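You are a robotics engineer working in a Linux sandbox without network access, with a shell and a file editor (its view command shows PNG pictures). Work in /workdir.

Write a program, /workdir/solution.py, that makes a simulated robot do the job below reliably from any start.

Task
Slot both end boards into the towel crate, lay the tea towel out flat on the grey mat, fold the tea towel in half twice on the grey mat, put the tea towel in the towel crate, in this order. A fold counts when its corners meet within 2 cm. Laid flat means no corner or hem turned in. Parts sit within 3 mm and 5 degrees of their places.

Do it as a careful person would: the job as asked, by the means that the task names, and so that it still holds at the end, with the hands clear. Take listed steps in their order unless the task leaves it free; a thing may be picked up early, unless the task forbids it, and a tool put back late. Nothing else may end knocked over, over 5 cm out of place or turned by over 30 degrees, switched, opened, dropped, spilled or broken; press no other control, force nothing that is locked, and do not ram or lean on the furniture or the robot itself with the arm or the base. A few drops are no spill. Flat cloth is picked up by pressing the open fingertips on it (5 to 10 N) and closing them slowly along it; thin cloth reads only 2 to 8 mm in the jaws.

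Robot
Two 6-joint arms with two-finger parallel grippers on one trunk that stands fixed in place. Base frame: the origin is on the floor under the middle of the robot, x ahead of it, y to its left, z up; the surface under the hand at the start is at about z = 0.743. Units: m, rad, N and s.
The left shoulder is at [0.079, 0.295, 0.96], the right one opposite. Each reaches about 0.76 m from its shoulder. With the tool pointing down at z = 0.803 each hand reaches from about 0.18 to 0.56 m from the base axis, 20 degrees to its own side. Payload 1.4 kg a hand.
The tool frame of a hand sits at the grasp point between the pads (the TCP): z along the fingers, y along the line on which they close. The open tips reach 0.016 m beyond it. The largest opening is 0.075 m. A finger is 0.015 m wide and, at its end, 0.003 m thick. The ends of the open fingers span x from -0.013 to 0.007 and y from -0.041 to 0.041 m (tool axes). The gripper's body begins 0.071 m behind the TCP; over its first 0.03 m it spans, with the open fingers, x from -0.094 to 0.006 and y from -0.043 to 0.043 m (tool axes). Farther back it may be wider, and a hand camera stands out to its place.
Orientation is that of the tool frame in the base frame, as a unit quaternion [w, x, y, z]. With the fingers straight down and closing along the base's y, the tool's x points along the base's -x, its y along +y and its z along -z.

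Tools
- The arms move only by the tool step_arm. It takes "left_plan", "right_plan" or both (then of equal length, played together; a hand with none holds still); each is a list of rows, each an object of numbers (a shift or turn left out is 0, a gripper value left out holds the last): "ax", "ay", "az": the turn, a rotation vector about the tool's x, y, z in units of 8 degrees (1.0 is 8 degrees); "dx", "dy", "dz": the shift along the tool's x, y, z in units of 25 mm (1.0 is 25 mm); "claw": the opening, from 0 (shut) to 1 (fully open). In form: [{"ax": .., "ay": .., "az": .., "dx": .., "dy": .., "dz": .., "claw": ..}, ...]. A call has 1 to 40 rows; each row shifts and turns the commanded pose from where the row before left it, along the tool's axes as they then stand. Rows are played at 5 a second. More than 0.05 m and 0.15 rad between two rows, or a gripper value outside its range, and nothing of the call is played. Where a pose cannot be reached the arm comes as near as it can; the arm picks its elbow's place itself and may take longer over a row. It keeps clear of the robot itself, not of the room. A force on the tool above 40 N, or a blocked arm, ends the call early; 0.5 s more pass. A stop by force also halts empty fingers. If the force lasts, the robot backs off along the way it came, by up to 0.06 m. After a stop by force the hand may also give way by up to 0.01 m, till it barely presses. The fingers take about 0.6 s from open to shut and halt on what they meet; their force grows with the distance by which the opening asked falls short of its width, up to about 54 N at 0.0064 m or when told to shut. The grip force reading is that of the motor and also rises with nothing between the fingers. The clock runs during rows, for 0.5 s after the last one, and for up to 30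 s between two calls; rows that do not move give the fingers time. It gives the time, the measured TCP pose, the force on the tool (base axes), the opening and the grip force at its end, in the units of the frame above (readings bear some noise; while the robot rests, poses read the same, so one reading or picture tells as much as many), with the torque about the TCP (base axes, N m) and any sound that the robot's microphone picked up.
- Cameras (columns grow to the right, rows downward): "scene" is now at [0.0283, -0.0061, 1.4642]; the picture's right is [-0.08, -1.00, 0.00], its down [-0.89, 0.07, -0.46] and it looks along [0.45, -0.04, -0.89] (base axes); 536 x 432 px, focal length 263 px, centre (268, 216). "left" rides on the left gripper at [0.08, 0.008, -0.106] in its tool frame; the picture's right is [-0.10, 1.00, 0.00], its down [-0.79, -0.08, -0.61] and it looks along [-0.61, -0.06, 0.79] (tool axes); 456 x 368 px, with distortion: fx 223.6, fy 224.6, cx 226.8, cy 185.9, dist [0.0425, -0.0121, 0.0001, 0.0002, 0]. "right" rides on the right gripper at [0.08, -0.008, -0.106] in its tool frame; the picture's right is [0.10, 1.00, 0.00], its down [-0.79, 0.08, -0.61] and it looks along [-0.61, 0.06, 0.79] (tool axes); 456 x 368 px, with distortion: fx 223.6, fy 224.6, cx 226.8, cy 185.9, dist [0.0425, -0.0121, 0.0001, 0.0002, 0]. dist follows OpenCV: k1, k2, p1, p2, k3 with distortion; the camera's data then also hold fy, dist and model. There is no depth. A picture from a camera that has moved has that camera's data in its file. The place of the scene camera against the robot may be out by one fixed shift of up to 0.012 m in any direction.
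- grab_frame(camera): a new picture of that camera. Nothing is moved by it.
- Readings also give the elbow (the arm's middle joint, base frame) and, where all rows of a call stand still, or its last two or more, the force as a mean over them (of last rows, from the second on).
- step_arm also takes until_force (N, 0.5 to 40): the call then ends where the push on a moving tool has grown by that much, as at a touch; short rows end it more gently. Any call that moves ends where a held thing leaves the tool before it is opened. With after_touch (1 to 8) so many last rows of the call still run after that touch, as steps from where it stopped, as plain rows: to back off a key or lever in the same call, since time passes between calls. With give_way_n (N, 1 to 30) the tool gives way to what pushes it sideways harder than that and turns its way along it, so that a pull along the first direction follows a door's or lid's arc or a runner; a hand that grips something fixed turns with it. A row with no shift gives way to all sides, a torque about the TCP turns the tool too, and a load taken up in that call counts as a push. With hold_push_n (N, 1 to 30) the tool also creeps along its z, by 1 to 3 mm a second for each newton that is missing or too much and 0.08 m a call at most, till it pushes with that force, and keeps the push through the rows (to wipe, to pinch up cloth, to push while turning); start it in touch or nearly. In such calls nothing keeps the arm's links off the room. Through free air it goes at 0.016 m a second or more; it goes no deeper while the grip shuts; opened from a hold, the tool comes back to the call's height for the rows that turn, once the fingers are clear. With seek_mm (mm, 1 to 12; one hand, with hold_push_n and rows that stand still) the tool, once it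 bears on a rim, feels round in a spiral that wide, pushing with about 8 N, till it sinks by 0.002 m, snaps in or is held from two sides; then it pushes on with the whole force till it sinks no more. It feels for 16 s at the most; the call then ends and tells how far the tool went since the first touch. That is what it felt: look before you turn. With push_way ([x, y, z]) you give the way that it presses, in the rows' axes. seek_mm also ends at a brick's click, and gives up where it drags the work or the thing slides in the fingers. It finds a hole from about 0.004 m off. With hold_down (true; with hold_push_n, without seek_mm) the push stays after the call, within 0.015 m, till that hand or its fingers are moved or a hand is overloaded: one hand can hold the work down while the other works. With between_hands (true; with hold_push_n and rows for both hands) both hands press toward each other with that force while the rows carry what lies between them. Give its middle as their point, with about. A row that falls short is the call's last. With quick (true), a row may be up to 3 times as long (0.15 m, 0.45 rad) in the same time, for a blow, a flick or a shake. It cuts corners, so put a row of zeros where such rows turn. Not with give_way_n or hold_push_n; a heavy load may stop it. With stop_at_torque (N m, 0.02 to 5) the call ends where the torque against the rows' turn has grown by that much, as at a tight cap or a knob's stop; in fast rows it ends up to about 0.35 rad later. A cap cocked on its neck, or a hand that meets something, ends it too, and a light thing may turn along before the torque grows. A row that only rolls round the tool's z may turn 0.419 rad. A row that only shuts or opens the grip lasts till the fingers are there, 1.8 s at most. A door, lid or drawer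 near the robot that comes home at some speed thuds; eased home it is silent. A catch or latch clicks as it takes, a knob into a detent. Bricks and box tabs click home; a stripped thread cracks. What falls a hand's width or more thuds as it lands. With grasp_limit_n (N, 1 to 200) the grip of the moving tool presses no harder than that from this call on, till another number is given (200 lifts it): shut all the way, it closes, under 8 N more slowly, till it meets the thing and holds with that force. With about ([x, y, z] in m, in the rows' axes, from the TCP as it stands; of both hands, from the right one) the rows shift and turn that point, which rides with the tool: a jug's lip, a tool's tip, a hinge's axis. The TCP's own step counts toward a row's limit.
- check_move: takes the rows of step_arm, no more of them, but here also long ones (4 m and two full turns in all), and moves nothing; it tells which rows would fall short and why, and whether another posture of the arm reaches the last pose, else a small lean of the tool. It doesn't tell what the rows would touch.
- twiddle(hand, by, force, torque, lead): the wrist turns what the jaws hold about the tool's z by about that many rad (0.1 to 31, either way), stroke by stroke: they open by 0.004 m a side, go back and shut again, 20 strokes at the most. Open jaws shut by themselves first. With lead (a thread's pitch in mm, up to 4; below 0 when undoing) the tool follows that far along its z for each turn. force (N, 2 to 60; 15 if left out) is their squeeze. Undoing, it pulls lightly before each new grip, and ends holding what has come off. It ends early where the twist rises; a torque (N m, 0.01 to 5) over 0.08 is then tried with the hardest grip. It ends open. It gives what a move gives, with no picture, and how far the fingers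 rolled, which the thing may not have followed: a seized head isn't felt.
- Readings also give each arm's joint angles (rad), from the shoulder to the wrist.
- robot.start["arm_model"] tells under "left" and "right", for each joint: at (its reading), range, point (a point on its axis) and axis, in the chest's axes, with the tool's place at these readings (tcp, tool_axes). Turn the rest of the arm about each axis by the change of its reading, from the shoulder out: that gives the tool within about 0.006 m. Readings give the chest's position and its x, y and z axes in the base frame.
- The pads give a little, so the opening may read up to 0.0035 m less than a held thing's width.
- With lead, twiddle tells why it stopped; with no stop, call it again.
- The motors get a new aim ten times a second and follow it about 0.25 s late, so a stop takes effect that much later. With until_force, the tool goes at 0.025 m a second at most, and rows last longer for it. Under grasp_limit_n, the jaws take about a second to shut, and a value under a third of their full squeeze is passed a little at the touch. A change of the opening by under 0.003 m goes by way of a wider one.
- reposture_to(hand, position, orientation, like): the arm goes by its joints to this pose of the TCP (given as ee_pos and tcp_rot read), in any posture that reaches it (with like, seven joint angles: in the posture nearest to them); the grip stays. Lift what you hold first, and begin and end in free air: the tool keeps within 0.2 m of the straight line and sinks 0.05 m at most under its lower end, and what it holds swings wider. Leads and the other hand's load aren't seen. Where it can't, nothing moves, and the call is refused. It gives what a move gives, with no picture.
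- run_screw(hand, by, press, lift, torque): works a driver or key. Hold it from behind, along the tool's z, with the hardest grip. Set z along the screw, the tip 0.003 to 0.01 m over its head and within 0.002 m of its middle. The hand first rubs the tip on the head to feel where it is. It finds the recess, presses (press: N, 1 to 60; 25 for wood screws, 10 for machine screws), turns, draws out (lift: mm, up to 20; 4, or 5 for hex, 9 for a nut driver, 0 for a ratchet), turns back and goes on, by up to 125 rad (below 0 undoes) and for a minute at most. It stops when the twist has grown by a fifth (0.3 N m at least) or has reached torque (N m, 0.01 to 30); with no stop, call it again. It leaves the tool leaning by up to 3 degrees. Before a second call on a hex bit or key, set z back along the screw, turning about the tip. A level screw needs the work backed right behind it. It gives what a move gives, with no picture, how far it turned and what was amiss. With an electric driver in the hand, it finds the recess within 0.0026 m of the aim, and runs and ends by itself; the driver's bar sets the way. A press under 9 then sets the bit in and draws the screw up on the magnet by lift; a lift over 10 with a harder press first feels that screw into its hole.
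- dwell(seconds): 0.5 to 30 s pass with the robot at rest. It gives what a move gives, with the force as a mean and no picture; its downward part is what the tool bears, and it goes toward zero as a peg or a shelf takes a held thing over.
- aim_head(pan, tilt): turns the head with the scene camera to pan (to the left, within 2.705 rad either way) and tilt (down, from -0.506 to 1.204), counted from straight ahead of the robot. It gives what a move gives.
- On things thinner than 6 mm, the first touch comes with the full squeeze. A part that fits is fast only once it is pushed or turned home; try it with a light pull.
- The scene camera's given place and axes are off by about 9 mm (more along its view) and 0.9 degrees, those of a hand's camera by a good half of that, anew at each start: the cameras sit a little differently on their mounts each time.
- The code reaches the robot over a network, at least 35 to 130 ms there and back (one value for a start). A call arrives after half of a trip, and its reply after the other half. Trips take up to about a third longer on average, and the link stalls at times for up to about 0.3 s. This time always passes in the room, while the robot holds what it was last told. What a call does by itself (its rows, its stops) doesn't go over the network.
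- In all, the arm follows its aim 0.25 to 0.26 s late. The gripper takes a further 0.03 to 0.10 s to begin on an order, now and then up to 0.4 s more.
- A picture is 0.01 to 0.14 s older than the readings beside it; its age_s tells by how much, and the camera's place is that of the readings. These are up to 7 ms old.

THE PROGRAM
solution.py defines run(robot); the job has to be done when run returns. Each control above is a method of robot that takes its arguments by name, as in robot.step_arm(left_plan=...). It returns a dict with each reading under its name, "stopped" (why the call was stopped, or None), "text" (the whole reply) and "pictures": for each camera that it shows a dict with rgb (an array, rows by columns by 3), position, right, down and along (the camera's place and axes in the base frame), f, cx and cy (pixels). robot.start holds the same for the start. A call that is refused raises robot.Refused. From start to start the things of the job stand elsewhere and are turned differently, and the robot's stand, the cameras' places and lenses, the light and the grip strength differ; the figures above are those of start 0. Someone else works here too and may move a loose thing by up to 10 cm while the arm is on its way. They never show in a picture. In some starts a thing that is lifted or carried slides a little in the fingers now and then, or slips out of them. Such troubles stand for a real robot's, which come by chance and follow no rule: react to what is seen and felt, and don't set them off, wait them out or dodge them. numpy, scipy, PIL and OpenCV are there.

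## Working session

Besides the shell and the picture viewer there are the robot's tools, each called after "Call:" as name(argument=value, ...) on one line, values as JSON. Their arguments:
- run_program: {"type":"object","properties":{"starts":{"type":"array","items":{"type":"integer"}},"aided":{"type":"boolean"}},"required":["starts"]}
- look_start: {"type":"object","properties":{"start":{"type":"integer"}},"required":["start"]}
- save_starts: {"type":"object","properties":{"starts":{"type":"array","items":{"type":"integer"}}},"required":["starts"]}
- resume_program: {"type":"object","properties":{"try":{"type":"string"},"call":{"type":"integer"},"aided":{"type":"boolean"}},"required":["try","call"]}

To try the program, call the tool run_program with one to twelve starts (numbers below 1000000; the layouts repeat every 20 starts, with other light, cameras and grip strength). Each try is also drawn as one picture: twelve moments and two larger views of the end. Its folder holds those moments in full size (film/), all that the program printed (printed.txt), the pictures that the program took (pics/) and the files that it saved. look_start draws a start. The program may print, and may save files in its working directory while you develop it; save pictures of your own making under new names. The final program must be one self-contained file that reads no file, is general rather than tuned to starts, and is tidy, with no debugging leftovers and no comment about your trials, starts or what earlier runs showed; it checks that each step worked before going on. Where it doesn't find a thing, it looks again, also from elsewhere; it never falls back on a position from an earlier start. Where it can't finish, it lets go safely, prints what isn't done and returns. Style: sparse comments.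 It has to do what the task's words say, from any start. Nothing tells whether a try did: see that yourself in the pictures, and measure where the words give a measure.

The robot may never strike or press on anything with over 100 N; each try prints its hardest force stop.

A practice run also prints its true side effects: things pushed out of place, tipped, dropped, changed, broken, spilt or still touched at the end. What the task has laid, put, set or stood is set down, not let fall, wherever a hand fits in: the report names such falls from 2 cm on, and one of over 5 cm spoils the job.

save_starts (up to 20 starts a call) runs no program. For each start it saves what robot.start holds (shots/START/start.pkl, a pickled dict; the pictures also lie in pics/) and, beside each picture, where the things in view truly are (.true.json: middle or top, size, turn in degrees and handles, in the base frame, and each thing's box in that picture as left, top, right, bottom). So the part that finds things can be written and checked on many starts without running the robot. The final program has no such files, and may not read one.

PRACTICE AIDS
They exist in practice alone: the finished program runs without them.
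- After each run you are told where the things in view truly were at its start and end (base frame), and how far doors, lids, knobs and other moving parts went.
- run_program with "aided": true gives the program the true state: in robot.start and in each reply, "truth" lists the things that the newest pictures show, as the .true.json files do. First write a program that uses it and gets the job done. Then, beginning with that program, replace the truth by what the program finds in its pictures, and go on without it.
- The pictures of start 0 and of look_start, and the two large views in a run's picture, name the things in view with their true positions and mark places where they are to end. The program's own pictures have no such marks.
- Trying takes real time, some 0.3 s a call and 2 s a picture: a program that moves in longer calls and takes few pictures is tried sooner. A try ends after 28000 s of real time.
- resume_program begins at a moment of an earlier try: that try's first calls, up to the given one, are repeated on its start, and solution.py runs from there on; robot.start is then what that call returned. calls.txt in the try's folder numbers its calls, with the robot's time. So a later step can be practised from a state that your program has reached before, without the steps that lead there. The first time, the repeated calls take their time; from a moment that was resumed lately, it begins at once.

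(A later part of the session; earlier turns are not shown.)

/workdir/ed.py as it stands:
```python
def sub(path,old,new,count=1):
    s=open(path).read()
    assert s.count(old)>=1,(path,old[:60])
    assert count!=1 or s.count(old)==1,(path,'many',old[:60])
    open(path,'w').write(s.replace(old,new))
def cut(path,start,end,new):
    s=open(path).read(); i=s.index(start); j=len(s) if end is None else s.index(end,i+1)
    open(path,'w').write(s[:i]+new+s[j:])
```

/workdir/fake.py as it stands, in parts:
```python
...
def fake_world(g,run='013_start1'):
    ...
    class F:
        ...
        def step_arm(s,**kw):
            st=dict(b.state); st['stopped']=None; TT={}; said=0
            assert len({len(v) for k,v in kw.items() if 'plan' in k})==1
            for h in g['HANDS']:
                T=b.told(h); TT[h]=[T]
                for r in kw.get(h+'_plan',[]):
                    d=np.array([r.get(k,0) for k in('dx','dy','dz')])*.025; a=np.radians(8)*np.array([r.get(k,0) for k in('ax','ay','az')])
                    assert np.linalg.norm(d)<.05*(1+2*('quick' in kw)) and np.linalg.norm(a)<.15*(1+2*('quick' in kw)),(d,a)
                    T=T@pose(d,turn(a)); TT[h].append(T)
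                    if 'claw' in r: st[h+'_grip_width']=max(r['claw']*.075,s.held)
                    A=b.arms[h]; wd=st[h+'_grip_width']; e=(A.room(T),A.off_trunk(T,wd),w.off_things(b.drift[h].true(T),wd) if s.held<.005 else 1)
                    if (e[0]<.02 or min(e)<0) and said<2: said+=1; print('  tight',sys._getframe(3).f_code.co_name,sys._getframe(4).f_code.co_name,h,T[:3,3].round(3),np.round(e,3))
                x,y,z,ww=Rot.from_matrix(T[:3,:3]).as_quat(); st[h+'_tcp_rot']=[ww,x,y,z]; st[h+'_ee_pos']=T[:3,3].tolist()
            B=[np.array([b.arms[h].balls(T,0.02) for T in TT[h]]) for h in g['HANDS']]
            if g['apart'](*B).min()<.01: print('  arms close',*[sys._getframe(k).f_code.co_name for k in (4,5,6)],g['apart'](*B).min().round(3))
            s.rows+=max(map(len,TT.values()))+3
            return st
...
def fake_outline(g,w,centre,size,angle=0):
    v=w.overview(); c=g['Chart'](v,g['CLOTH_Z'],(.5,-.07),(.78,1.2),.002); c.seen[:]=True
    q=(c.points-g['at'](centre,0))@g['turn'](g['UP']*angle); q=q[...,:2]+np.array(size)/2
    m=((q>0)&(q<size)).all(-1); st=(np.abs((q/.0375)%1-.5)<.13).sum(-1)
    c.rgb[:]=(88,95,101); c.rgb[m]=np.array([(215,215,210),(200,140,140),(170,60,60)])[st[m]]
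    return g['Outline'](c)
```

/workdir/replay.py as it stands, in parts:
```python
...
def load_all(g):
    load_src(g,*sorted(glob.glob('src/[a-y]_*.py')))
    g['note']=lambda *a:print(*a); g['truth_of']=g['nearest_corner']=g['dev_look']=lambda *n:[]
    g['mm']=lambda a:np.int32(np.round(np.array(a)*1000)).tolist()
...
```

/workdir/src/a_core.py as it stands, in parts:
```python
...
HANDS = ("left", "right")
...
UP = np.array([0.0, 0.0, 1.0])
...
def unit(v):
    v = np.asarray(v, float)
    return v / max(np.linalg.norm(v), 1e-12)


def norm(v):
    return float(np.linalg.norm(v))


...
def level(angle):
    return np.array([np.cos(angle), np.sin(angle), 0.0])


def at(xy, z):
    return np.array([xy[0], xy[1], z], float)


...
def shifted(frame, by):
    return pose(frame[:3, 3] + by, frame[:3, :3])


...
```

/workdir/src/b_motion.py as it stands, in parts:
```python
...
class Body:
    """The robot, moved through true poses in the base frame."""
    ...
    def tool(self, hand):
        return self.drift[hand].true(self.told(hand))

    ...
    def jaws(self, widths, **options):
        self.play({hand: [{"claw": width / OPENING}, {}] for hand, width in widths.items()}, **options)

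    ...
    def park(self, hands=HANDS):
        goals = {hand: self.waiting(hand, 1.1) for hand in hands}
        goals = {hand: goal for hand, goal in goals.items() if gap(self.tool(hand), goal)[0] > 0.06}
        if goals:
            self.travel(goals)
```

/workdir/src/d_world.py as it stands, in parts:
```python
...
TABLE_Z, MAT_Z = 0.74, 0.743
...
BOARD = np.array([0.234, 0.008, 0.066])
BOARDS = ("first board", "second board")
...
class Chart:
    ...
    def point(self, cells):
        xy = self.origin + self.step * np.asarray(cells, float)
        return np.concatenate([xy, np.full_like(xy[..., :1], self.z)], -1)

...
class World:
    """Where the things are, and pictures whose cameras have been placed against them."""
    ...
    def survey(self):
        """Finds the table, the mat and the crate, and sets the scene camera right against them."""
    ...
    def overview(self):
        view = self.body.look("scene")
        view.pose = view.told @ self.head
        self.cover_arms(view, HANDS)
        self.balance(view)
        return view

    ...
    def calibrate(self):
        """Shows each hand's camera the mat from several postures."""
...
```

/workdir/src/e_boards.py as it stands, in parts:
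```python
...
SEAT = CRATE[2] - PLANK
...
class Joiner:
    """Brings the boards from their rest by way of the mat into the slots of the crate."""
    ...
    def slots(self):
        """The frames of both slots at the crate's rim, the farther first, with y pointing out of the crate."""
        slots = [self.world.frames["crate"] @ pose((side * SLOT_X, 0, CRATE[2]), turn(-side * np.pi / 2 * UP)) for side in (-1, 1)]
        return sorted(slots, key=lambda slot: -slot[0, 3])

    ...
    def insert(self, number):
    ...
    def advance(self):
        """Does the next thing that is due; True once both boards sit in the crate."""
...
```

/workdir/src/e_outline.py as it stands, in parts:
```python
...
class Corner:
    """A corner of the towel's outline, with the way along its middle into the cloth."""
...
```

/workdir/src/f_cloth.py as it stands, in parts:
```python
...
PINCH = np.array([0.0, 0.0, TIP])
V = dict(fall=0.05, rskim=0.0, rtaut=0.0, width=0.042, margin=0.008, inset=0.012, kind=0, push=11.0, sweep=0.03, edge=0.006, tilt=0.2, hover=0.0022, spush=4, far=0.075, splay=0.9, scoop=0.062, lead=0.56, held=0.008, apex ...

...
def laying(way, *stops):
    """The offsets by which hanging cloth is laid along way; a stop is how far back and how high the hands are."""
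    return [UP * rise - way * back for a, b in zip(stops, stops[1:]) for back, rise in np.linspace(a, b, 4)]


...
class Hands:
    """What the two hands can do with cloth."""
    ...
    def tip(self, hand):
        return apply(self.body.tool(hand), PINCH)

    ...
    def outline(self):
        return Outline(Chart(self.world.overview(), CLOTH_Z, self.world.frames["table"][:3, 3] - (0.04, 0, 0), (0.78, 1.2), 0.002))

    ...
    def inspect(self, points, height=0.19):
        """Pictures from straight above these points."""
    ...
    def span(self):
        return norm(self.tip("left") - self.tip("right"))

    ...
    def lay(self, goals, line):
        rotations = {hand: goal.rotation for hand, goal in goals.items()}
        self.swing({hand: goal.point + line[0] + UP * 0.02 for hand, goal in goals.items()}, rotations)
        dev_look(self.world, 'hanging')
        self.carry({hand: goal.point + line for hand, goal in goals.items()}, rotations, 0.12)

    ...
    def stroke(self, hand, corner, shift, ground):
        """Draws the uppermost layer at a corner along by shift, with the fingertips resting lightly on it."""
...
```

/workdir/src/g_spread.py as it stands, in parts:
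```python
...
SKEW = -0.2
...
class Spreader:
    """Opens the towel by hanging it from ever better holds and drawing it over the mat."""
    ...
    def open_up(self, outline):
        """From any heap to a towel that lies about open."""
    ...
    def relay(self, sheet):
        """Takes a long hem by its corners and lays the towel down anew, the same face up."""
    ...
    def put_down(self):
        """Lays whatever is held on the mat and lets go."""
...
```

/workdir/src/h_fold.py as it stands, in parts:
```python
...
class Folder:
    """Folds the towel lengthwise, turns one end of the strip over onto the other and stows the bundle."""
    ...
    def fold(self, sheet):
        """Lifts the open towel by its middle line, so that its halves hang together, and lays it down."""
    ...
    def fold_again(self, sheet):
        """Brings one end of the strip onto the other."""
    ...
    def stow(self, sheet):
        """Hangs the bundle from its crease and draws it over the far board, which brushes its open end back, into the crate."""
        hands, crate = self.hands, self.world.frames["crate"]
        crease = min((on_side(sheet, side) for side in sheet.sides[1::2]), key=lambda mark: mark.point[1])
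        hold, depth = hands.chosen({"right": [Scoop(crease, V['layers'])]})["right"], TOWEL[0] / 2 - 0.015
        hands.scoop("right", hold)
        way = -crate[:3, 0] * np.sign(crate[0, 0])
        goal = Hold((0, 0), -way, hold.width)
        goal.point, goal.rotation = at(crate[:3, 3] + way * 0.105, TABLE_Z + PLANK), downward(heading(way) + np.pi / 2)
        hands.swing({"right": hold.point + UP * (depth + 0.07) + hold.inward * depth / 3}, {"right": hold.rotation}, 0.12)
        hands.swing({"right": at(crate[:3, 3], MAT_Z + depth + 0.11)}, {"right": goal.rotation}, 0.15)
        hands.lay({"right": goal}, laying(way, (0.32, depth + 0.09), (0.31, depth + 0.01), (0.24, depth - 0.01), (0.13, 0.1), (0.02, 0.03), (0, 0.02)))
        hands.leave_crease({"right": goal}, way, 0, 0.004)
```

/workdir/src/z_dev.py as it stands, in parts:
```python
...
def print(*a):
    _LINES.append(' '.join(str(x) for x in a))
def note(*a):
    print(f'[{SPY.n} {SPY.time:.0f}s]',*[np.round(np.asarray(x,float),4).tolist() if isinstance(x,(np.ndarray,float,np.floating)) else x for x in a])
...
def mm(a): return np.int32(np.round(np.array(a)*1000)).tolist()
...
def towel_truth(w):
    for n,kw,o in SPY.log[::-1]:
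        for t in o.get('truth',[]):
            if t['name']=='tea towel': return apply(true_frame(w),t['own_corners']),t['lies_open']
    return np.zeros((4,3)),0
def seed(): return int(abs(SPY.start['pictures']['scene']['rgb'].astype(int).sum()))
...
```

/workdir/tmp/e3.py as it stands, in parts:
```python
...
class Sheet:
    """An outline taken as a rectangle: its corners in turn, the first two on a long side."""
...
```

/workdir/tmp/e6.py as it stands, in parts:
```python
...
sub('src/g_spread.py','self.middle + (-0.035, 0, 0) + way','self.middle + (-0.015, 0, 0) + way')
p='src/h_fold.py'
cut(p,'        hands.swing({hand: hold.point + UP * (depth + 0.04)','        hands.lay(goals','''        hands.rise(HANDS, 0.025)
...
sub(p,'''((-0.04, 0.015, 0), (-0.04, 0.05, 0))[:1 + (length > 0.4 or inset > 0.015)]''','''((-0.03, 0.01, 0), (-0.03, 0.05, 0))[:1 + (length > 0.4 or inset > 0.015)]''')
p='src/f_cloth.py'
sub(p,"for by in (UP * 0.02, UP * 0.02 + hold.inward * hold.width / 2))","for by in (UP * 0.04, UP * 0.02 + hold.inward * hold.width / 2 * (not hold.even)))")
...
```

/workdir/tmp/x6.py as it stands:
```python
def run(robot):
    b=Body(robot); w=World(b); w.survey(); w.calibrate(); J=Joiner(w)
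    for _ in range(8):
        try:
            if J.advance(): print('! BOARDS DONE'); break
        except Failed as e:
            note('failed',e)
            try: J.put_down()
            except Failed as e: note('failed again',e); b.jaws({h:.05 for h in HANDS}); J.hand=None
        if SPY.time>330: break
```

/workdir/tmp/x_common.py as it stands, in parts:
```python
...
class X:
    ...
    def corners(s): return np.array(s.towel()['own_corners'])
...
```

```bash
cd /workdir && cat > tmp/e.py <<'EOF'
from ed import *
P='src/h_fold.py'
sub(P,"TOWEL[0] / 2 - 0.015","TOWEL[0] / 2 - 0.055")
sub(P,"(depth + 0.07) + hold.inward","(depth + 0.1) + hold.inward")
sub(P,"MAT_Z + depth + 0.11","MAT_Z + depth + 0.13")
sub(P,'''        hands.lay({"right": goal}, laying(way, (0.32, depth + 0.09), (0.31, depth + 0.01), (0.24, depth - 0.01), (0.13, 0.1), (0.02, 0.03), (0, 0.02)))
''','''        stops = ([(0.32, 0.28), (0.31, 0.22), (0.24, 0.2), (0.13, 0.11)] if V['over'] else [(0.215, depth + 0.1), (0.225, depth + 0.025), (0.21, depth), (0.12, depth - 0.035)])
        hands.lay({"right": goal}, laying(way, *stops, (0.02, 0.03), (0, 0.02)))
''')
sub('src/f_cloth.py',"rskim=0.0,","rskim=0.0, layers=4,")
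EOF
python3 -c "import sys;sys.path.insert(0,'.');exec(open('tmp/e.py').read())"
cat > tmp/x5.py <<'EOF'

def run(robot):
    b=Body(robot); w=World(b); w.survey(); w.calibrate(); J=Joiner(w)
    rng=np.random.default_rng(seed()); pick=lambda *a:float(rng.choice(a))
    for _ in range(10):
        try:
            if J.advance(): print('! BOARDS DONE',round(SPY.time)); break
        except Failed as e:
            note('failed',e)
            try: J.put_down()
            except Failed as e: note('failed again',e); b.jaws({h:.075 for h in HANDS}); J.hand=None
    H=Hands(w); S=Spreader(H); F=Folder(H)
    T=lambda:towel_truth(w)[0]
    def sheet(t):
        b.park(); sh=Sheet(H.outline()); c,o=towel_truth(w); u=unit(sh.corners[1].point-sh.corners[0].point); v=np.cross(UP,u); m=c.mean(0)-sh.centre
        D=np.linalg.norm(c[:,None]-c,axis=2); sh.gaps=D[0,1],D[2,3],D.max()
        note(t,'%.2f'%sh.share,o,[round(k.quality,1) for k in sh.corners],mm(sh.lengths.T.ravel()),mm((c-c.mean(0))@np.array([u*np.sign(u@m),v*np.sign(v@m),UP]).T),'gaps',mm(sh.gaps)); return sh
    def fix(sh,hand,top,others,ground):
        c=T(); H.inspect({hand:c[top]+.025*unit(sh.centre-c[top])},.19+.04*(ground>.75)); shift=at(c[others].mean(0)-c[top],0)
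        if .007<norm(shift)<.045:
            k=min(sh.corners,key=lambda k:norm(k.point-c[top]))
            H.stroke(hand,Corner(at(c[top],MAT_Z),k.inward,1),shift,ground); H.inspect({hand:c[top]+.025*unit(sh.centre-c[top])},.19+.04*(ground>.75)); note('moved',mm(T()-c))
    relays=0; stop=SPY.time+560
    while SPY.time<stop:
        try:
            sh=sheet('look')
            V.update(kind=pick(0,0,1),press=pick(4,8),fall=pick(.04,.055),rskim=pick(0,.035),rtaut=pick(-.005,.008),over=pick(0,1),layers=pick(2.5,4),hover=pick(.002,.0026),sweep=pick(.015,.03))
            if sh.share>.95 and sh.square>.1 or relays>3 and sh.share>.93:
                note('VAR',{k:V[k] for k in('over','layers','hover','sweep')}); relays=0
                c=T(); L,R=sorted(([0,1],[2,3]),key=lambda p:-c[p[0],1]); (lb,lt),(rb,rt)=(sorted(p,key=lambda i:c[i,0]) for p in (L,R))
                F.fold(sh); sh=sheet('FOLD1')
                fix(sh,'left',lt,[lb],.746); fix(sh,'right',rt,[rb],.746); sh=sheet('FIX1')
                if max(sh.gaps[:2])>.035: continue
                F.fold_again(sh); sh=sheet('FOLD2')
                fix(sh,'left',rb,[lb,lt,rt],.749); sh=sheet('FIX2')
                if sh.gaps[2]>.05: continue
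                F.stow(sh); sh=sheet('STOWED')
                fix(sh,'right',rb,[lb,lt,rt],.754); sh=sheet('FIX3'); print('! END',mm(sh.gaps[2]))
            elif sh.share>.62 or sh.lengths.max()>.4 and sh.square>.1:
                note('VAR',{k:V[k] for k in('kind','press','fall','rskim','rtaut')}); relays+=1; S.relay(sh)
            else: S.open_up(sh.outline)
        except Failed as e:
            note('failed',e)
            try: S.put_down()
            except Failed as e: note('failed again',e); b.jaws({h:.05 for h in HANDS})
    b.park(); w.overview()
EOF
cat > tmp/t4.py <<'EOF'
from fake import *
load_all(globals()); note=lambda *a:print('   ',*a) if a[0] in('goal','stroke','relay') else None
for run in sys.argv[1:]:
  L,b,w,goto,R=fake_world(globals(),run); t=time.time(); m=w.frames['mat'][:3,3]; print('=====',run,m)
  J=Joiner(w)
  for p,s in zip(BOARDS,J.slots()): w.frames[p]=shifted(s,UP*(BOARD[2]/2-SEAT))
  H=Hands(w); S=Spreader(H); F=Folder(H); H.aim=lambda *a:None; H.tauten=lambda *a:H.span() if a else .38
  fo=lambda c,*a:fake_outline(globals(),w,m[:2]+c,*a)
  H.close_up=lambda *a:fo((0,.5),(.1,.1))
  def tr(name,f):
    print(name); b.park()
    try: return f()
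    except Failed as e: print('   FAILED',e)
  o=H.outline(); Q=[fo((0,.22),(.1,.3),.5),fo((-.02,.02),(.22,.3))]; H.outline=lambda:Q.pop(0)
  tr('open',lambda:S.open_up(o))
  for V['kind'],V['rskim'] in ((0,.035),(1,0)):
    sh=Sheet(fo((.02,.01),(.3,.44))); tr('relay',lambda:S.relay(sh))
    sh=Sheet(fo((-.015,.005),(.3,.44),SKEW)); tr('away',lambda:S.relay(sh))
  tr('1',lambda:F.fold(sh)); c=np.array((-.045,-.005)); a=.33
  s2=Sheet(fo(c,(.15,.44),a)); far=sorted(sorted(s2.corners,key=lambda k:-k.point@level(a))[:2],key=lambda k:-k.point[1])
  def fix(h,k,z,e=0): H.inspect({h:k.point},.19+e); print('    cam',mm((b.tool(h)@w.mount[h])[:3,3]-k.point),mm(H.tip(h))); H.stroke(h,k,-.01*k.inward,z)
  for h,k in zip(HANDS,far): tr('fix',lambda:fix(h,k,.746))
  tr('2',lambda:F.fold_again(s2)); tr('fix',lambda:fix('left',far[0],.749))
  s3=Sheet(fo(c+level(a+np.pi/2)[:2]*.11,(.15,.22),a))
  for V['over'] in (0,1): tr('stow',lambda:F.stow(s3))
  tr('fix',lambda:fix('right',Corner(w.frames['crate'][:3,3]+(.07,-.075,0),level(2.35),1),.754,.04))
  print(R.rows/5,time.time()-t)
EOF
sed -i "s/if 'claw' in r: st\[h+'_grip_width'\]=max(r\['claw'\]\*.075,s.held)/if 'claw' in r: st[h+'_grip_width']=max(r['claw']*.075,s.held); st[h+'_grip_force']=50*(r['claw']==0)/" fake.py; ./py tmp/t4.py 018_start1 018_start6 2>&1 | tail -70
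```

```text
===== 018_start1 [ 0.4471 -0.0616  0.74  ]
open
relay
    relay True
away
    relay False
relay
    relay True
away
    relay False
1
fix
    cam [0, 0, 188] [405, 184, 801]
    stroke [4, 9] [4, 9, 0] 14 [0.7 1.5 0.7]
fix
    cam [0, 0, 188] [548, -269, 786]
    stroke [9, -4] [9, -4, 0] 14 [0.4 0.  0.2]
2
    goal [356, 93, 743] [356, 93, 763] 2
fix
    cam [0, 0, 188] [405, 184, 801]
    stroke [4, 9] [4, 9, 0] 14 [0.7 1.5 0.7]
stow
stow
fix
    cam [0, 0, 233] [473, -551, 826]
    stroke [7, -7] [7, -7, 0] 14 [0.4 0.  0.2]
397.4 23.04918885231018
===== 018_start6 [ 0.4505 -0.0726  0.74  ]
open
relay
    relay True
away
    relay False
relay
    relay True
away
    relay False
1
fix
    cam [0, 0, 188] [419, 176, 786]
    stroke [4, 9] [4, 9, 0] 14 [ 0.8  0.4 -1.4]
fix
    cam [0, 0, 188] [555, -280, 794]
    stroke [9, -4] [9, -4, 0] 14 [ 0.4  0.  -1.6]
2
    goal [361, 82, 743] [361, 82, 763] 0
fix
    cam [0, 0, 188] [419, 176, 786]
    stroke [4, 9] [4, 9, 0] 14 [ 0.8  0.4 -1.4]
stow
stow
fix
    cam [0, 0, 233] [478, -563, 834]
    stroke [7, -7] [7, -7, 0] 14 [ 0.4  0.  -1.6]
398.2 16.947526931762695
```

```bash
cd /workdir && ./mkall tmp/x5.py
```

```text
(no output)
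```

Call:
run_program(starts=[8,9,10,11,12,13,14,15,16,17,18,19], aided=true)

```text
start 8: the program ran to its end; ended at 814 s after 409 calls; force stops 0; side effects: none; picture: runs/040_start8/film.png
truly, at the start (base frame, m): end board middle [0.242, 0.327, 0.778], turned -81.0 degrees; end board middle [0.292, 0.335, 0.778], turned -81.0 degrees; tea towel middle [0.498, 0.309, 0.759], its own corners [[0.451, 0.386, 0.741], [0.403, 0.274, 0.741], [0.595, 0.3, 0.741], [0.554, 0.376, 0.741]], 24% lying open; grey mat top [0.445, -0.07, 0.743], turned -90.0 degrees; towel crate top [0.405, -0.465, 0.748], turned -90.0 degrees; board rest middle [0.267, 0.331, 0.75], turned -81.0 degrees; towel crate middle [0.405, -0.465, 0.77], turned -90.0 degrees
truly, at the end (base frame, m): end board middle [0.24, -0.464, 0.781], turned 90.0 degrees; end board middle [0.57, -0.466, 0.781], turned -90.0 degrees; tea towel middle [0.44, -0.059, 0.746], its own corners [[0.297, 0.152, 0.758], [0.585, 0.125, 0.75], [0.592, -0.253, 0.744], [0.303, -0.242, 0.747]], 92% lying open; grey mat top [0.445, -0.07, 0.743], turned -90.0 degrees; towel crate top [0.405, -0.465, 0.748], turned -90.0 degrees; towel crate middle [0.405, -0.465, 0.77], turned -90.0 degrees; board rest middle [0.266, 0.331, 0.75], turned -81.0 degrees
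! BOARDS DONE 177
wall 1793 cpu 49

start 9: the program ran to its end; ended at 921 s after 517 calls; force stops 0; side effects: none; picture: runs/040_start9/film.png
truly, at the start (base frame, m): end board middle [0.255, 0.318, 0.778], turned -82.0 degrees; end board middle [0.305, 0.325, 0.778], turned -82.0 degrees; tea towel middle [0.498, 0.309, 0.759], its own corners [[0.451, 0.386, 0.741], [0.403, 0.274, 0.741], [0.595, 0.3, 0.741], [0.554, 0.376, 0.741]], 24% lying open; grey mat top [0.445, -0.07, 0.743], turned -90.0 degrees; towel crate top [0.405, -0.465, 0.748], turned -90.0 degrees; board rest middle [0.28, 0.322, 0.75], turned -82.0 degrees
truly, at the end (base frame, m): end board middle [0.239, -0.464, 0.781], turned -90.0 degrees; end board middle [0.57, -0.464, 0.781], turned -90.0 degrees; tea towel middle [0.443, -0.076, 0.746], its own corners [[0.311, -0.302, 0.744], [0.581, -0.25, 0.744], [0.583, 0.11, 0.744], [0.281, 0.126, 0.748]], 92% lying open; grey mat top [0.445, -0.07, 0.743], turned -90.0 degrees; towel crate top [0.405, -0.465, 0.748], turned -90.0 degrees; towel crate middle [0.405, -0.465, 0.77], turned -90.0 degrees; board rest middle [0.281, 0.322, 0.75], turned -83.0 degrees
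! BOARDS DONE 304
wall 1896 cpu 50

start 10: the program ran to its end; ended at 775 s after 362 calls; force stops 1, the hardest at 40 N; side effects: none; picture: runs/040_start10/film.png
truly, at the start (base frame, m): end board middle [0.281, 0.323, 0.778], turned -82.0 degrees; end board middle [0.33, 0.33, 0.778], turned -82.0 degrees; tea towel middle [0.498, 0.309, 0.759], its own corners [[0.451, 0.386, 0.741], [0.403, 0.274, 0.741], [0.595, 0.3, 0.741], [0.554, 0.376, 0.741]], 24% lying open; grey mat top [0.445, -0.07, 0.743], turned -90.0 degrees; towel crate top [0.405, -0.465, 0.748], turned -90.0 degrees; board rest middle [0.305, 0.326, 0.75], turned -82.0 degrees; towel crate middle [0.405, -0.465, 0.77], turned -90.0 degrees
truly, at the end (base frame, m): end board middle [0.24, -0.465, 0.781], turned 90.0 degrees; end board middle [0.57, -0.466, 0.781], turned -90.0 degrees; tea towel middle [0.463, -0.034, 0.755], its own corners [[0.45, 0.165, 0.744], [0.353, 0.156, 0.744], [0.447, -0.223, 0.744], [0.442, -0.211, 0.746]], 36% lying open; grey mat top [0.445, -0.07, 0.743], turned -90.0 degrees; towel crate top [0.405, -0.465, 0.748], turned -90.0 degrees; board rest middle [0.301, 0.326, 0.75], turned -82.0 degrees; towel crate middle [0.405, -0.465, 0.77], turned -90.0 degrees
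! BOARDS DONE 180
wall 819 cpu 67

start 11: the program ran to its end; ended at 907 s after 455 calls; force stops 0; side effects: none; picture: runs/040_start11/film.png
truly, at the start (base frame, m): end board middle [0.248, 0.348, 0.778], turned -80.0 degrees; end board middle [0.298, 0.357, 0.778], turned -80.0 degrees; tea towel middle [0.498, 0.309, 0.759], its own corners [[0.451, 0.386, 0.741], [0.403, 0.274, 0.741], [0.595, 0.3, 0.741], [0.554, 0.376, 0.741]], 24% lying open; grey mat top [0.445, -0.07, 0.743], turned -90.0 degrees; towel crate top [0.405, -0.465, 0.748], turned -90.0 degrees; board rest middle [0.273, 0.352, 0.75], turned -80.0 degrees; towel crate middle [0.405, -0.465, 0.77], turned -90.0 degrees
truly, at the end (base frame, m): end board middle [0.24, -0.465, 0.781], turned -90.0 degrees; end board middle [0.57, -0.466, 0.781], turned -90.0 degrees; tea towel middle [0.42, -0.063, 0.745], its own corners [[0.232, -0.252, 0.752], [0.538, -0.303, 0.744], [0.614, 0.126, 0.744], [0.319, 0.143, 0.757]], 99% lying open; grey mat top [0.445, -0.07, 0.743], turned -90.0 degrees; towel crate top [0.405, -0.465, 0.748], turned -90.0 degrees; board rest middle [0.271, 0.352, 0.75], turned -78.0 degrees; towel crate middle [0.405, -0.465, 0.77], turned -90.0 degrees
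! BOARDS DONE 316
wall 1949 cpu 53

start 12: the program ran to its end; ended at 819 s after 423 calls; force stops 1, the hardest at 40 N; side effects: none; picture: runs/040_start12/film.png
truly, at the start (base frame, m): end board middle [0.289, 0.331, 0.778], turned -100.0 degrees; end board middle [0.338, 0.322, 0.778], turned -100.0 degrees; tea towel middle [0.498, 0.309, 0.759], its own corners [[0.451, 0.386, 0.741], [0.403, 0.274, 0.741], [0.595, 0.3, 0.741], [0.554, 0.376, 0.741]], 24% lying open; grey mat top [0.445, -0.07, 0.743], turned -90.0 degrees; towel crate top [0.405, -0.465, 0.748], turned -90.0 degrees; board rest middle [0.314, 0.326, 0.75], turned -100.0 degrees
truly, at the end (base frame, m): end board middle [0.24, -0.464, 0.781], turned 90.0 degrees; end board middle [0.569, -0.466, 0.781], turned -90.0 degrees; tea towel middle [0.383, -0.46, 0.753], its own corners [[0.483, -0.531, 0.768], [0.493, -0.518, 0.764], [0.484, -0.539, 0.751], [0.489, -0.539, 0.749]], 26% lying open; grey mat top [0.445, -0.07, 0.743], turned -90.0 degrees; towel crate top [0.405, -0.464, 0.748], turned -90.0 degrees; towel crate middle [0.405, -0.464, 0.77], turned -90.0 degrees; board rest middle [0.313, 0.326, 0.75], turned -102.0 degrees
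! BOARDS DONE 202
! END 26
wall 1731 cpu 49

start 13: the program ran to its end; ended at 409 s after 215 calls; force stops 0; side effects: tt towel on the floor; picture: runs/040_start13/film.png
truly, at the start (base frame, m): end board middle [0.277, 0.35, 0.778], turned -110.0 degrees; end board middle [0.324, 0.333, 0.778], turned -110.0 degrees; tea towel middle [0.498, 0.309, 0.759], its own corners [[0.451, 0.386, 0.741], [0.403, 0.274, 0.741], [0.595, 0.3, 0.741], [0.554, 0.376, 0.741]], 24% lying open; grey mat top [0.445, -0.07, 0.743], turned -90.0 degrees; towel crate top [0.405, -0.465, 0.748], turned -90.0 degrees; board rest middle [0.301, 0.342, 0.75], turned -110.0 degrees; towel crate middle [0.405, -0.465, 0.77], turned -90.0 degrees
truly, at the end (base frame, m): end board middle [0.24, -0.465, 0.781], turned 90.0 degrees; end board middle [0.57, -0.466, 0.781], turned -90.0 degrees; grey mat top [0.445, -0.07, 0.743], turned -90.0 degrees; towel crate top [0.405, -0.465, 0.748], turned -90.0 degrees; towel crate middle [0.405, -0.465, 0.77], turned -90.0 degrees; board rest middle [0.3, 0.342, 0.75], turned -110.0 degrees
solution.py:1328: RuntimeWarning: Mean of empty slice.
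  self.outline, self.centre, self.corners = outline, outline.points.mean(0), []
  ret = um.true_divide(
! BOARDS DONE 199
CRASH , line 2007, in run
    try: _run(SPY)
         ~~~~^^^^^
  File "solution.py", line 1962, in run
    sh=sheet('look')
  File "solution.py", line 1951, in sheet
    b.park(); sh=Sheet(H.outline()); c,o=towel_truth(w); u=unit(sh.corners[1].point-sh.corners[0].point); v=np.cross(UP,u); m=c.mean(0)-sh.centre
                 ~~~~~^^^^^^^^^^^^^
  File "solution.py", line 1333, in __init__
    outmost = Corner(outline.points[(outline.points @ inward).argmin()], inward, 0.0)
                                    ~~~~~~~~~~~~~~~~~~~~~~~~~~~~~~~~^^
ValueError: attempt to get argmin of an empty sequence

wall 843 cpu 31

start 14: the program ran to its end; ended at 870 s after 404 calls; force stops 0; side effects: none; picture: runs/040_start14/film.png
truly, at the start (base frame, m): end board middle [0.302, 0.314, 0.778], turned -90.0 degrees; end board middle [0.352, 0.315, 0.778], turned -90.0 degrees; tea towel middle [0.498, 0.309, 0.759], its own corners [[0.451, 0.386, 0.741], [0.403, 0.274, 0.741], [0.595, 0.3, 0.741], [0.554, 0.376, 0.741]], 24% lying open; grey mat top [0.445, -0.07, 0.743], turned -90.0 degrees; towel crate top [0.405, -0.465, 0.748], turned -90.0 degrees; board rest middle [0.327, 0.315, 0.75], turned -90.0 degrees
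truly, at the end (base frame, m): end board middle [0.298, 0.341, 0.778], turned -91.0 degrees; end board middle [0.352, 0.324, 0.778], turned -91.0 degrees; tea towel middle [0.529, -0.006, 0.753], its own corners [[0.489, 0.009, 0.746], [0.584, -0.239, 0.744], [0.594, 0.108, 0.746], [0.401, 0.146, 0.744]], 37% lying open; grey mat top [0.445, -0.07, 0.743], turned -90.0 degrees; towel crate top [0.405, -0.465, 0.748], turned -90.0 degrees; towel crate middle [0.405, -0.465, 0.77], turned -90.0 degrees; board rest middle [0.326, 0.315, 0.75], turned -91.0 degrees
wall 2096 cpu 58

start 15: the program ran to its end; ended at 995 s after 553 calls; force stops 2, the hardest at 48 N; side effects: none; picture: runs/040_start15/film.png
truly, at the start (base frame, m): end board middle [0.276, 0.369, 0.778], turned -85.0 degrees; end board middle [0.326, 0.374, 0.778], turned -85.0 degrees; tea towel middle [0.498, 0.309, 0.759], its own corners [[0.451, 0.386, 0.741], [0.403, 0.274, 0.741], [0.595, 0.3, 0.741], [0.554, 0.376, 0.741]], 24% lying open; grey mat top [0.445, -0.07, 0.743], turned -90.0 degrees; towel crate top [0.405, -0.465, 0.748], turned -90.0 degrees; board rest middle [0.301, 0.372, 0.75], turned -85.0 degrees; towel crate middle [0.405, -0.465, 0.77], turned -90.0 degrees
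truly, at the end (base frame, m): end board middle [0.239, -0.091, 0.784], turned 88.0 degrees; end board middle [0.569, -0.104, 0.784], turned -92.0 degrees; tea towel middle [0.438, -0.049, 0.774], its own corners [[0.565, -0.071, 0.762], [0.452, -0.212, 0.779], [0.492, 0.043, 0.745], [0.395, 0.007, 0.752]], 26% lying open; grey mat top [0.445, -0.07, 0.743], turned -90.0 degrees; towel crate top [0.405, -0.097, 0.751], turned -92.0 degrees; board rest middle [0.3, 0.371, 0.75], turned -85.0 degrees
wall 2311 cpu 65

start 16: the program ran to its end; ended at 822 s after 472 calls; force stops 0; side effects: tt towel on the floor; picture: runs/040_start16/film.png
truly, at the start (base frame, m): end board middle [0.285, 0.325, 0.778], turned -110.0 degrees; end board middle [0.332, 0.309, 0.778], turned -110.0 degrees; tea towel middle [0.498, 0.309, 0.759], its own corners [[0.451, 0.386, 0.741], [0.403, 0.274, 0.741], [0.595, 0.3, 0.741], [0.554, 0.376, 0.741]], 24% lying open; grey mat top [0.445, -0.07, 0.743], turned -90.0 degrees; towel crate top [0.405, -0.465, 0.748], turned -90.0 degrees; board rest middle [0.309, 0.317, 0.75], turned -110.0 degrees
truly, at the end (base frame, m): end board middle [0.237, -0.441, 0.781], turned 90.0 degrees; end board middle [0.567, -0.442, 0.781], turned 90.0 degrees; grey mat top [0.445, -0.07, 0.743], turned -90.0 degrees; towel crate top [0.402, -0.441, 0.748], turned -90.0 degrees; towel crate middle [0.402, -0.441, 0.77], turned -90.0 degrees; board rest middle [0.311, 0.316, 0.75], turned -110.0 degrees
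solution.py:1328: RuntimeWarning: Mean of empty slice.
  self.outline, self.centre, self.corners = outline, outline.points.mean(0), []
  ret = um.true_divide(
! BOARDS DONE 401
CRASH , line 2007, in run
    try: _run(SPY)
         ~~~~^^^^^
  File "solution.py", line 1962, in run
    sh=sheet('look')
  File "solution.py", line 1951, in sheet
    b.park(); sh=Sheet(H.outline()); c,o=towel_truth(w); u=unit(sh.corners[1].point-sh.corners[0].point); v=np.cross(UP,u); m=c.mean(0)-sh.centre
                 ~~~~~^^^^^^^^^^^^^
  File "solution.py", line 1333, in __init__
    outmost = Corner(outline.points[(outline.points @ inward).argmin()], inward, 0.0)
                                    ~~~~~~~~~~~~~~~~~~~~~~~~~~~~~~~~^^
ValueError: attempt to get argmin of an empty sequence

wall 1649 cpu 56

start 17: the program ran to its end; ended at 776 s after 357 calls; force stops 0; side effects: none; picture: runs/040_start17/film.png
truly, at the start (base frame, m): end board middle [0.269, 0.319, 0.778], turned -80.0 degrees; end board middle [0.318, 0.328, 0.778], turned -80.0 degrees; tea towel middle [0.498, 0.309, 0.759], its own corners [[0.451, 0.386, 0.741], [0.403, 0.274, 0.741], [0.595, 0.3, 0.741], [0.554, 0.376, 0.741]], 24% lying open; grey mat top [0.445, -0.07, 0.743], turned -90.0 degrees; towel crate top [0.405, -0.465, 0.748], turned -90.0 degrees; board rest middle [0.294, 0.323, 0.75], turned -80.0 degrees; towel crate middle [0.405, -0.465, 0.77], turned -90.0 degrees
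truly, at the end (base frame, m): end board middle [0.266, 0.334, 0.778], turned -79.0 degrees; end board middle [0.521, -0.444, 0.78], turned -90.0 degrees; tea towel middle [0.409, 0.001, 0.76], its own corners [[0.513, -0.043, 0.75], [0.406, -0.026, 0.744], [0.298, 0.117, 0.746], [0.314, 0.076, 0.744]], 25% lying open; grey mat top [0.445, -0.07, 0.743], turned -90.0 degrees; towel crate top [0.405, -0.465, 0.748], turned -90.0 degrees; towel crate middle [0.405, -0.465, 0.77], turned -90.0 degrees; board rest middle [0.293, 0.323, 0.75], turned -79.0 degrees
! END 28
wall 1650 cpu 55

start 18: the program ran to its end; ended at 564 s after 313 calls; force stops 1, the hardest at 40 N; side effects: tt towel on the floor; picture: runs/040_start18/film.png
truly, at the start (base frame, m): end board middle [0.217, 0.347, 0.778], turned -95.0 degrees; end board middle [0.267, 0.343, 0.778], turned -95.0 degrees; tea towel middle [0.498, 0.309, 0.759], its own corners [[0.451, 0.386, 0.741], [0.403, 0.274, 0.741], [0.595, 0.3, 0.741], [0.554, 0.376, 0.741]], 24% lying open; grey mat top [0.445, -0.07, 0.743], turned -90.0 degrees; towel crate top [0.405, -0.465, 0.748], turned -90.0 degrees; board rest middle [0.242, 0.345, 0.75], turned -95.0 degrees
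truly, at the end (base frame, m): end board middle [0.413, 0.036, 0.747], turned -57.0 degrees; end board middle [0.325, -0.006, 0.747], turned -51.0 degrees; grey mat top [0.445, -0.07, 0.743], turned -90.0 degrees; towel crate top [0.405, -0.466, 0.748], turned -90.0 degrees; board rest middle [0.24, 0.346, 0.75], turned -92.0 degrees; towel crate middle [0.405, -0.466, 0.77], turned -90.0 degrees
solution.py:1328: RuntimeWarning: Mean of empty slice.
  self.outline, self.centre, self.corners = outline, outline.points.mean(0), []
  ret = um.true_divide(
CRASH , line 2007, in run
    try: _run(SPY)
         ~~~~^^^^^
  File "solution.py", line 1962, in run
    sh=sheet('look')
  File "solution.py", line 1951, in sheet
    b.park(); sh=Sheet(H.outline()); c,o=towel_truth(w); u=unit(sh.corners[1].point-sh.corners[0].point); v=np.cross(UP,u); m=c.mean(0)-sh.centre
                 ~~~~~^^^^^^^^^^^^^
  File "solution.py", line 1333, in __init__
    outmost = Corner(outline.points[(outline.points @ inward).argmin()], inward, 0.0)
                                    ~~~~~~~~~~~~~~~~~~~~~~~~~~~~~~~~^^
ValueError: attempt to get argmin of an empty sequence

wall 1006 cpu 44

start 19: the program ran to its end; ended at 453 s after 231 calls; force stops 2, the hardest at 41 N; side effects: tt towel on the floor; picture: runs/040_start19/film.png
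truly, at the start (base frame, m): end board middle [0.251, 0.337, 0.778], turned -95.0 degrees; end board middle [0.301, 0.332, 0.778], turned -95.0 degrees; tea towel middle [0.498, 0.309, 0.759], its own corners [[0.451, 0.386, 0.741], [0.403, 0.274, 0.741], [0.595, 0.3, 0.741], [0.554, 0.376, 0.741]], 24% lying open; grey mat top [0.445, -0.07, 0.743], turned -90.0 degrees; towel crate top [0.405, -0.465, 0.748], turned -90.0 degrees; board rest middle [0.276, 0.335, 0.75], turned -95.0 degrees; towel crate middle [0.405, -0.465, 0.77], turned -90.0 degrees
truly, at the end (base frame, m): 
solution.py:1328: RuntimeWarning: Mean of empty slice.
  self.outline, self.centre, self.corners = outline, outline.points.mean(0), []
  ret = um.true_divide(
! BOARDS DONE 320
CRASH , line 2007, in run
    try: _run(SPY)
         ~~~~^^^^^
  File "solution.py", line 1962, in run
    sh=sheet('look')
  File "solution.py", line 1951, in sheet
    b.park(); sh=Sheet(H.outline()); c,o=towel_truth(w); u=unit(sh.corners[1].point-sh.corners[0].point); v=np.cross(UP,u); m=c.mean(0)-sh.centre
                 ~~~~~^^^^^^^^^^^^^
  File "solution.py", line 1333, in __init__
    outmost = Corner(outline.points[(outline.points @ inward).argmin()], inward, 0.0)
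                                    ~~~~~~~~~~~~~~~~~~~~~~~~~~~~~~~~^^
ValueError: attempt to get argmin of an empty sequence

wall 711 cpu 44
```

```bash
cd /workdir && for s in 14 17; do echo == $s; grep '^\[' runs/040_start$s/out.txt | grep -v ease | head -22 | cut -c1-230; done
```

```text
== 14
[21 26s] drift left [0.79]
[21 26s] drift right [0.76]
[23 30s]   fits [(0.53, [319, 321, 776]), (0.6, [371, 323, 776])]
[23 30s]   fits [(0.53, [319, 321, 776]), (0.18, [502, 298, 748])]
[23 30s] boards [[371, 323, 776], [319, 321, 776]] [0, 1] [([302, 314, 778], -90.0, 0), ([352, 315, 778], -90.0, 0)]
[25 38s]   sight {'first board': (63, 0.35)} [([302, 314, 778], -90.0, 0), ([352, 315, 778], -90.0, 0)] [([405, -465, 748], -90.0, None)]
[29 44s] took left 0.0 [1, 0, 1]
[29 44s] failed the left hand has missed the first board
[31 49s]   fits [(0.53, [321, 322, 776]), (0.39, [362, 319, 776])]
[31 49s]   fits [(0.47, [361, 325, 776])]
[31 49s] boards [[321, 322, 776], [361, 325, 776]] [0, 1] [([302, 315, 778], -90.0, 0), ([348, 315, 778], -90.0, 8)]
[33 56s]   sight {'second board': (59, 0.47)} [([302, 315, 778], -90.0, 0), ([348, 315, 778], -90.0, 8)] [([405, -465, 748], -90.0, None)]
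[37 62s] took left 0.0001 [2, 0, 0]
[37 62s] failed the left hand has missed the second board
[39 68s]   fits [(0.53, [321, 322, 776]), (0.33, [362, 319, 776])]
[39 68s]   fits [(0.45, [361, 320, 776])]
[39 68s] boards [[321, 322, 776], [361, 320, 776]] [0, 1] [([302, 315, 778], -90.0, 0), ([348, 315, 778], -90.0, 8)]
[41 75s]   sight {'second board': (43, 0.24)} [([302, 315, 778], -90.0, 0), ([348, 315, 778], -90.0, 8)] [([405, -465, 748], -90.0, None)]
[41 75s] failed the second board is not where it was expected
[43 80s]   fits [(0.55, [321, 322, 776]), (0.34, [362, 319, 776])]
[43 80s]   fits [(0.45, [361, 320, 776])]
[43 80s] boards [[321, 322, 776], [361, 320, 776]] [0, 1] [([302, 315, 778], -90.0, 0), ([348, 315, 778], -90.0, 8)]
== 17
[21 26s] drift left [0.84]
[21 26s] drift right [0.79]
[23 31s]   fits [(0.85, [274, 317, 776]), (0.87, [324, 327, 776])]
[23 31s]   fits [(0.85, [274, 317, 776])]
[23 31s] boards [[324, 327, 776], [274, 317, 776]] [0, 1] [([269, 319, 778], -80.0, 0), ([318, 328, 778], -80.0, 0)]
[25 38s]   sight {'first board': (119, 0.84)} [([269, 319, 778], -80.0, 0), ([318, 328, 778], -80.0, 0)] [([405, -465, 748], -90.0, None)]
[29 44s] took left 0.0072 [-1, -1, 0]
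[32 50s] stood [1, 0, -4] [3.3, -1.5, 1.5] [([269, 318, 778], -79.0, 0), ([373, 12, 777], -54.0, 0)]
[36 58s]   fits [(0.89, [273, 318, 776]), (1.0, [382, 11, 776])]
[36 58s]   fits [(0.89, [273, 318, 776])]
[36 58s] boards [[382, 11, 776], [273, 318, 776]] [0, 1] [([269, 318, 778], -79.0, 0), ([373, 13, 776], -54.0, 0)]
[38 66s]   sight {'first board': (139, 1.0)} [([269, 318, 778], -79.0, 0), ([373, 13, 776], -54.0, 0)] [([405, -465, 748], -90.0, None)]
[42 73s] took right 0.0076 [2, 1, 2]
[44 80s] failed the first board has slipped out of the hand
[47 85s]   fits [(0.91, [273, 318, 776]), (0.19, [484, -421, 781]), (0.63, [553, -464, 753])]
[47 85s]   fits [(0.19, [484, -421, 781]), (0.63, [553, -464, 753])]
[47 85s] boards [[273, 318, 776], [553, -464, 753]] [0, 1] [([269, 318, 778], -79.0, 0), ([521, -444, 780], -90.0, 90)]
[49 92s]   sight {'second board': (4, 0.04)} [([269, 318, 778], -79.0, 0), ([521, -444, 780], -90.0, 90)] [([405, -465, 748], -90.0, None)]
[49 92s] failed the second board is not where it was expected
[51 97s]   fits [(0.87, [273, 318, 776]), (0.19, [483, -427, 781]), (0.64, [552, -466, 753])]
[51 97s]   fits [(0.19, [483, -427, 781]), (0.64, [552, -466, 753])]
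[51 97s] boards [[273, 318, 776], [552, -466, 753]] [0, 1] [([269, 318, 778], -79.0, 0), ([521, -444, 780], -90.0, 90)]
```

```bash
cd /workdir && grep failed runs/040_*/out.txt | sed 's/runs.040_start//;s/.out.txt//' | cut -c1-110 | awk -F'] ' '{split($1,a,":"); k=a[1] $2; if(k!=p) print; p=k}'
```

```text
10:[118 213s] failed the right hand holds no cloth
10:[119 217s] failed again stopped in row 17 (right hand): the force on the tool passed its limit at 40 N (the
10:[136 255s] failed the left hand holds no cloth
11:[30 44s] failed stopped in row 6 (left hand): the held thing left the tool; the commanded pose is now the m
11:[121 210s] failed stopped in row 6 (right hand): the held thing left the tool; the commanded pose is now th
11:[234 451s] failed the towel does not come open
11:[433 866s] failed the left hand cannot reach [0.81 0.04 1.08]
12:[143 239s] failed the left hand holds no cloth
12:[144 242s] failed again stopped in row 11 (left hand): the arm was blocked; the commanded pose is now the m
12:[152 262s] failed right hand out of reach, approached as far as the arm can: row 6 (row 6: the arm can't ta
12:[171 308s] failed the towel is no longer where it was seen
12:[185 354s] failed stopped in row 24 (left hand): the force on the tool passed its limit at 40 N (the readin
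12:[291 571s] failed the left hand cannot reach [0.81 0.04 1.07]
13:[44 75s] failed stopped in row 10 (right hand): the held thing left the tool; the commanded pose is now the
13:[207 391s] failed the left hand holds no cloth
13:[213 405s] failed the towel is no longer where it was seen
14:[29 44s] failed the left hand has missed the first board
14:[37 62s] failed the left hand has missed the second board
14:[41 75s] failed the second board is not where it was expected
14:[142 328s] failed the towel does not come open
14:[197 435s] failed the left hand cannot reach [0.81 0.05 1.08]
14:[206 454s] failed the left hand holds no cloth
15:[121 202s] failed the first board is not where it was expected
15:[335 483s] failed the towel is out of reach
15:[349 518s] failed the towel is no longer where it was seen
15:[362 553s] failed the towel is out of reach
15:[466 790s] failed the towel is no longer where it was seen
15:[505 878s] failed stopped in row 10 (right hand): the force on the tool passed its limit at 41 N (the readi
15:[515 898s] failed stopped in row 4 (right hand): the force on the tool passed its limit at 48 N (the readin
15:[525 926s] failed left hand out of reach, approached as far as the arm can: row 22 (row 22: the arm would m
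15:[548 986s] failed stopped in row 12 (left hand): the arm was blocked; the commanded pose is now the measure
16:[203 293s] failed the first board does not find its slots
16:[380 632s] failed the left hand holds no cloth
16:[384 643s] failed the towel is no longer where it was seen
16:[464 807s] failed the left hand holds no cloth
16:[470 819s] failed the towel is no longer where it was seen
17:[44 80s] failed the first board has slipped out of the hand
17:[49 92s] failed the second board is not where it was expected
17:[276 589s] failed the right hand holds no cloth
17:[280 595s] failed the towel is no longer where it was seen
17:[353 767s] failed the towel does not come open
17:[354 771s] failed again the left hand holds no cloth
18:[114 144s] failed the first board does not find its slots
18:[202 279s] failed stopped in row 9 (right hand): the force on the tool passed its limit at 40 N (the readin
18:[211 304s] failed the first board is not where it was expected
18:[262 449s] failed the towel is out of reach
18:[305 552s] failed the left hand holds no cloth
18:[311 562s] failed the towel is no longer where it was seen
19:[38 63s] failed the first board is not where it was expected
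19:[123 222s] failed the second board is out of reach
19:[186 352s] failed the right hand holds no cloth
19:[187 356s] failed again stopped in row 17 (right hand): the force on the tool passed its limit at 41 N (the
19:[197 376s] failed the towel is no longer where it was seen
19:[203 392s] failed the left hand holds no cloth
19:[212 410s] failed the towel is no longer where it was seen
19:[218 422s] failed stopped in row 7 (left hand): the force on the tool passed its limit at 40 N (the reading
19:[225 443s] failed the left hand holds no cloth
19:[229 451s] failed the towel is no longer where it was seen
8:[179 339s] failed the towel does not come open
8:[265 514s] failed the left hand cannot reach [0.8  0.01 1.07]
8:[347 679s] failed the towel is out of reach
8:[367 730s] failed the right hand holds no cloth
9:[180 244s] failed the first board does not find its slots
```

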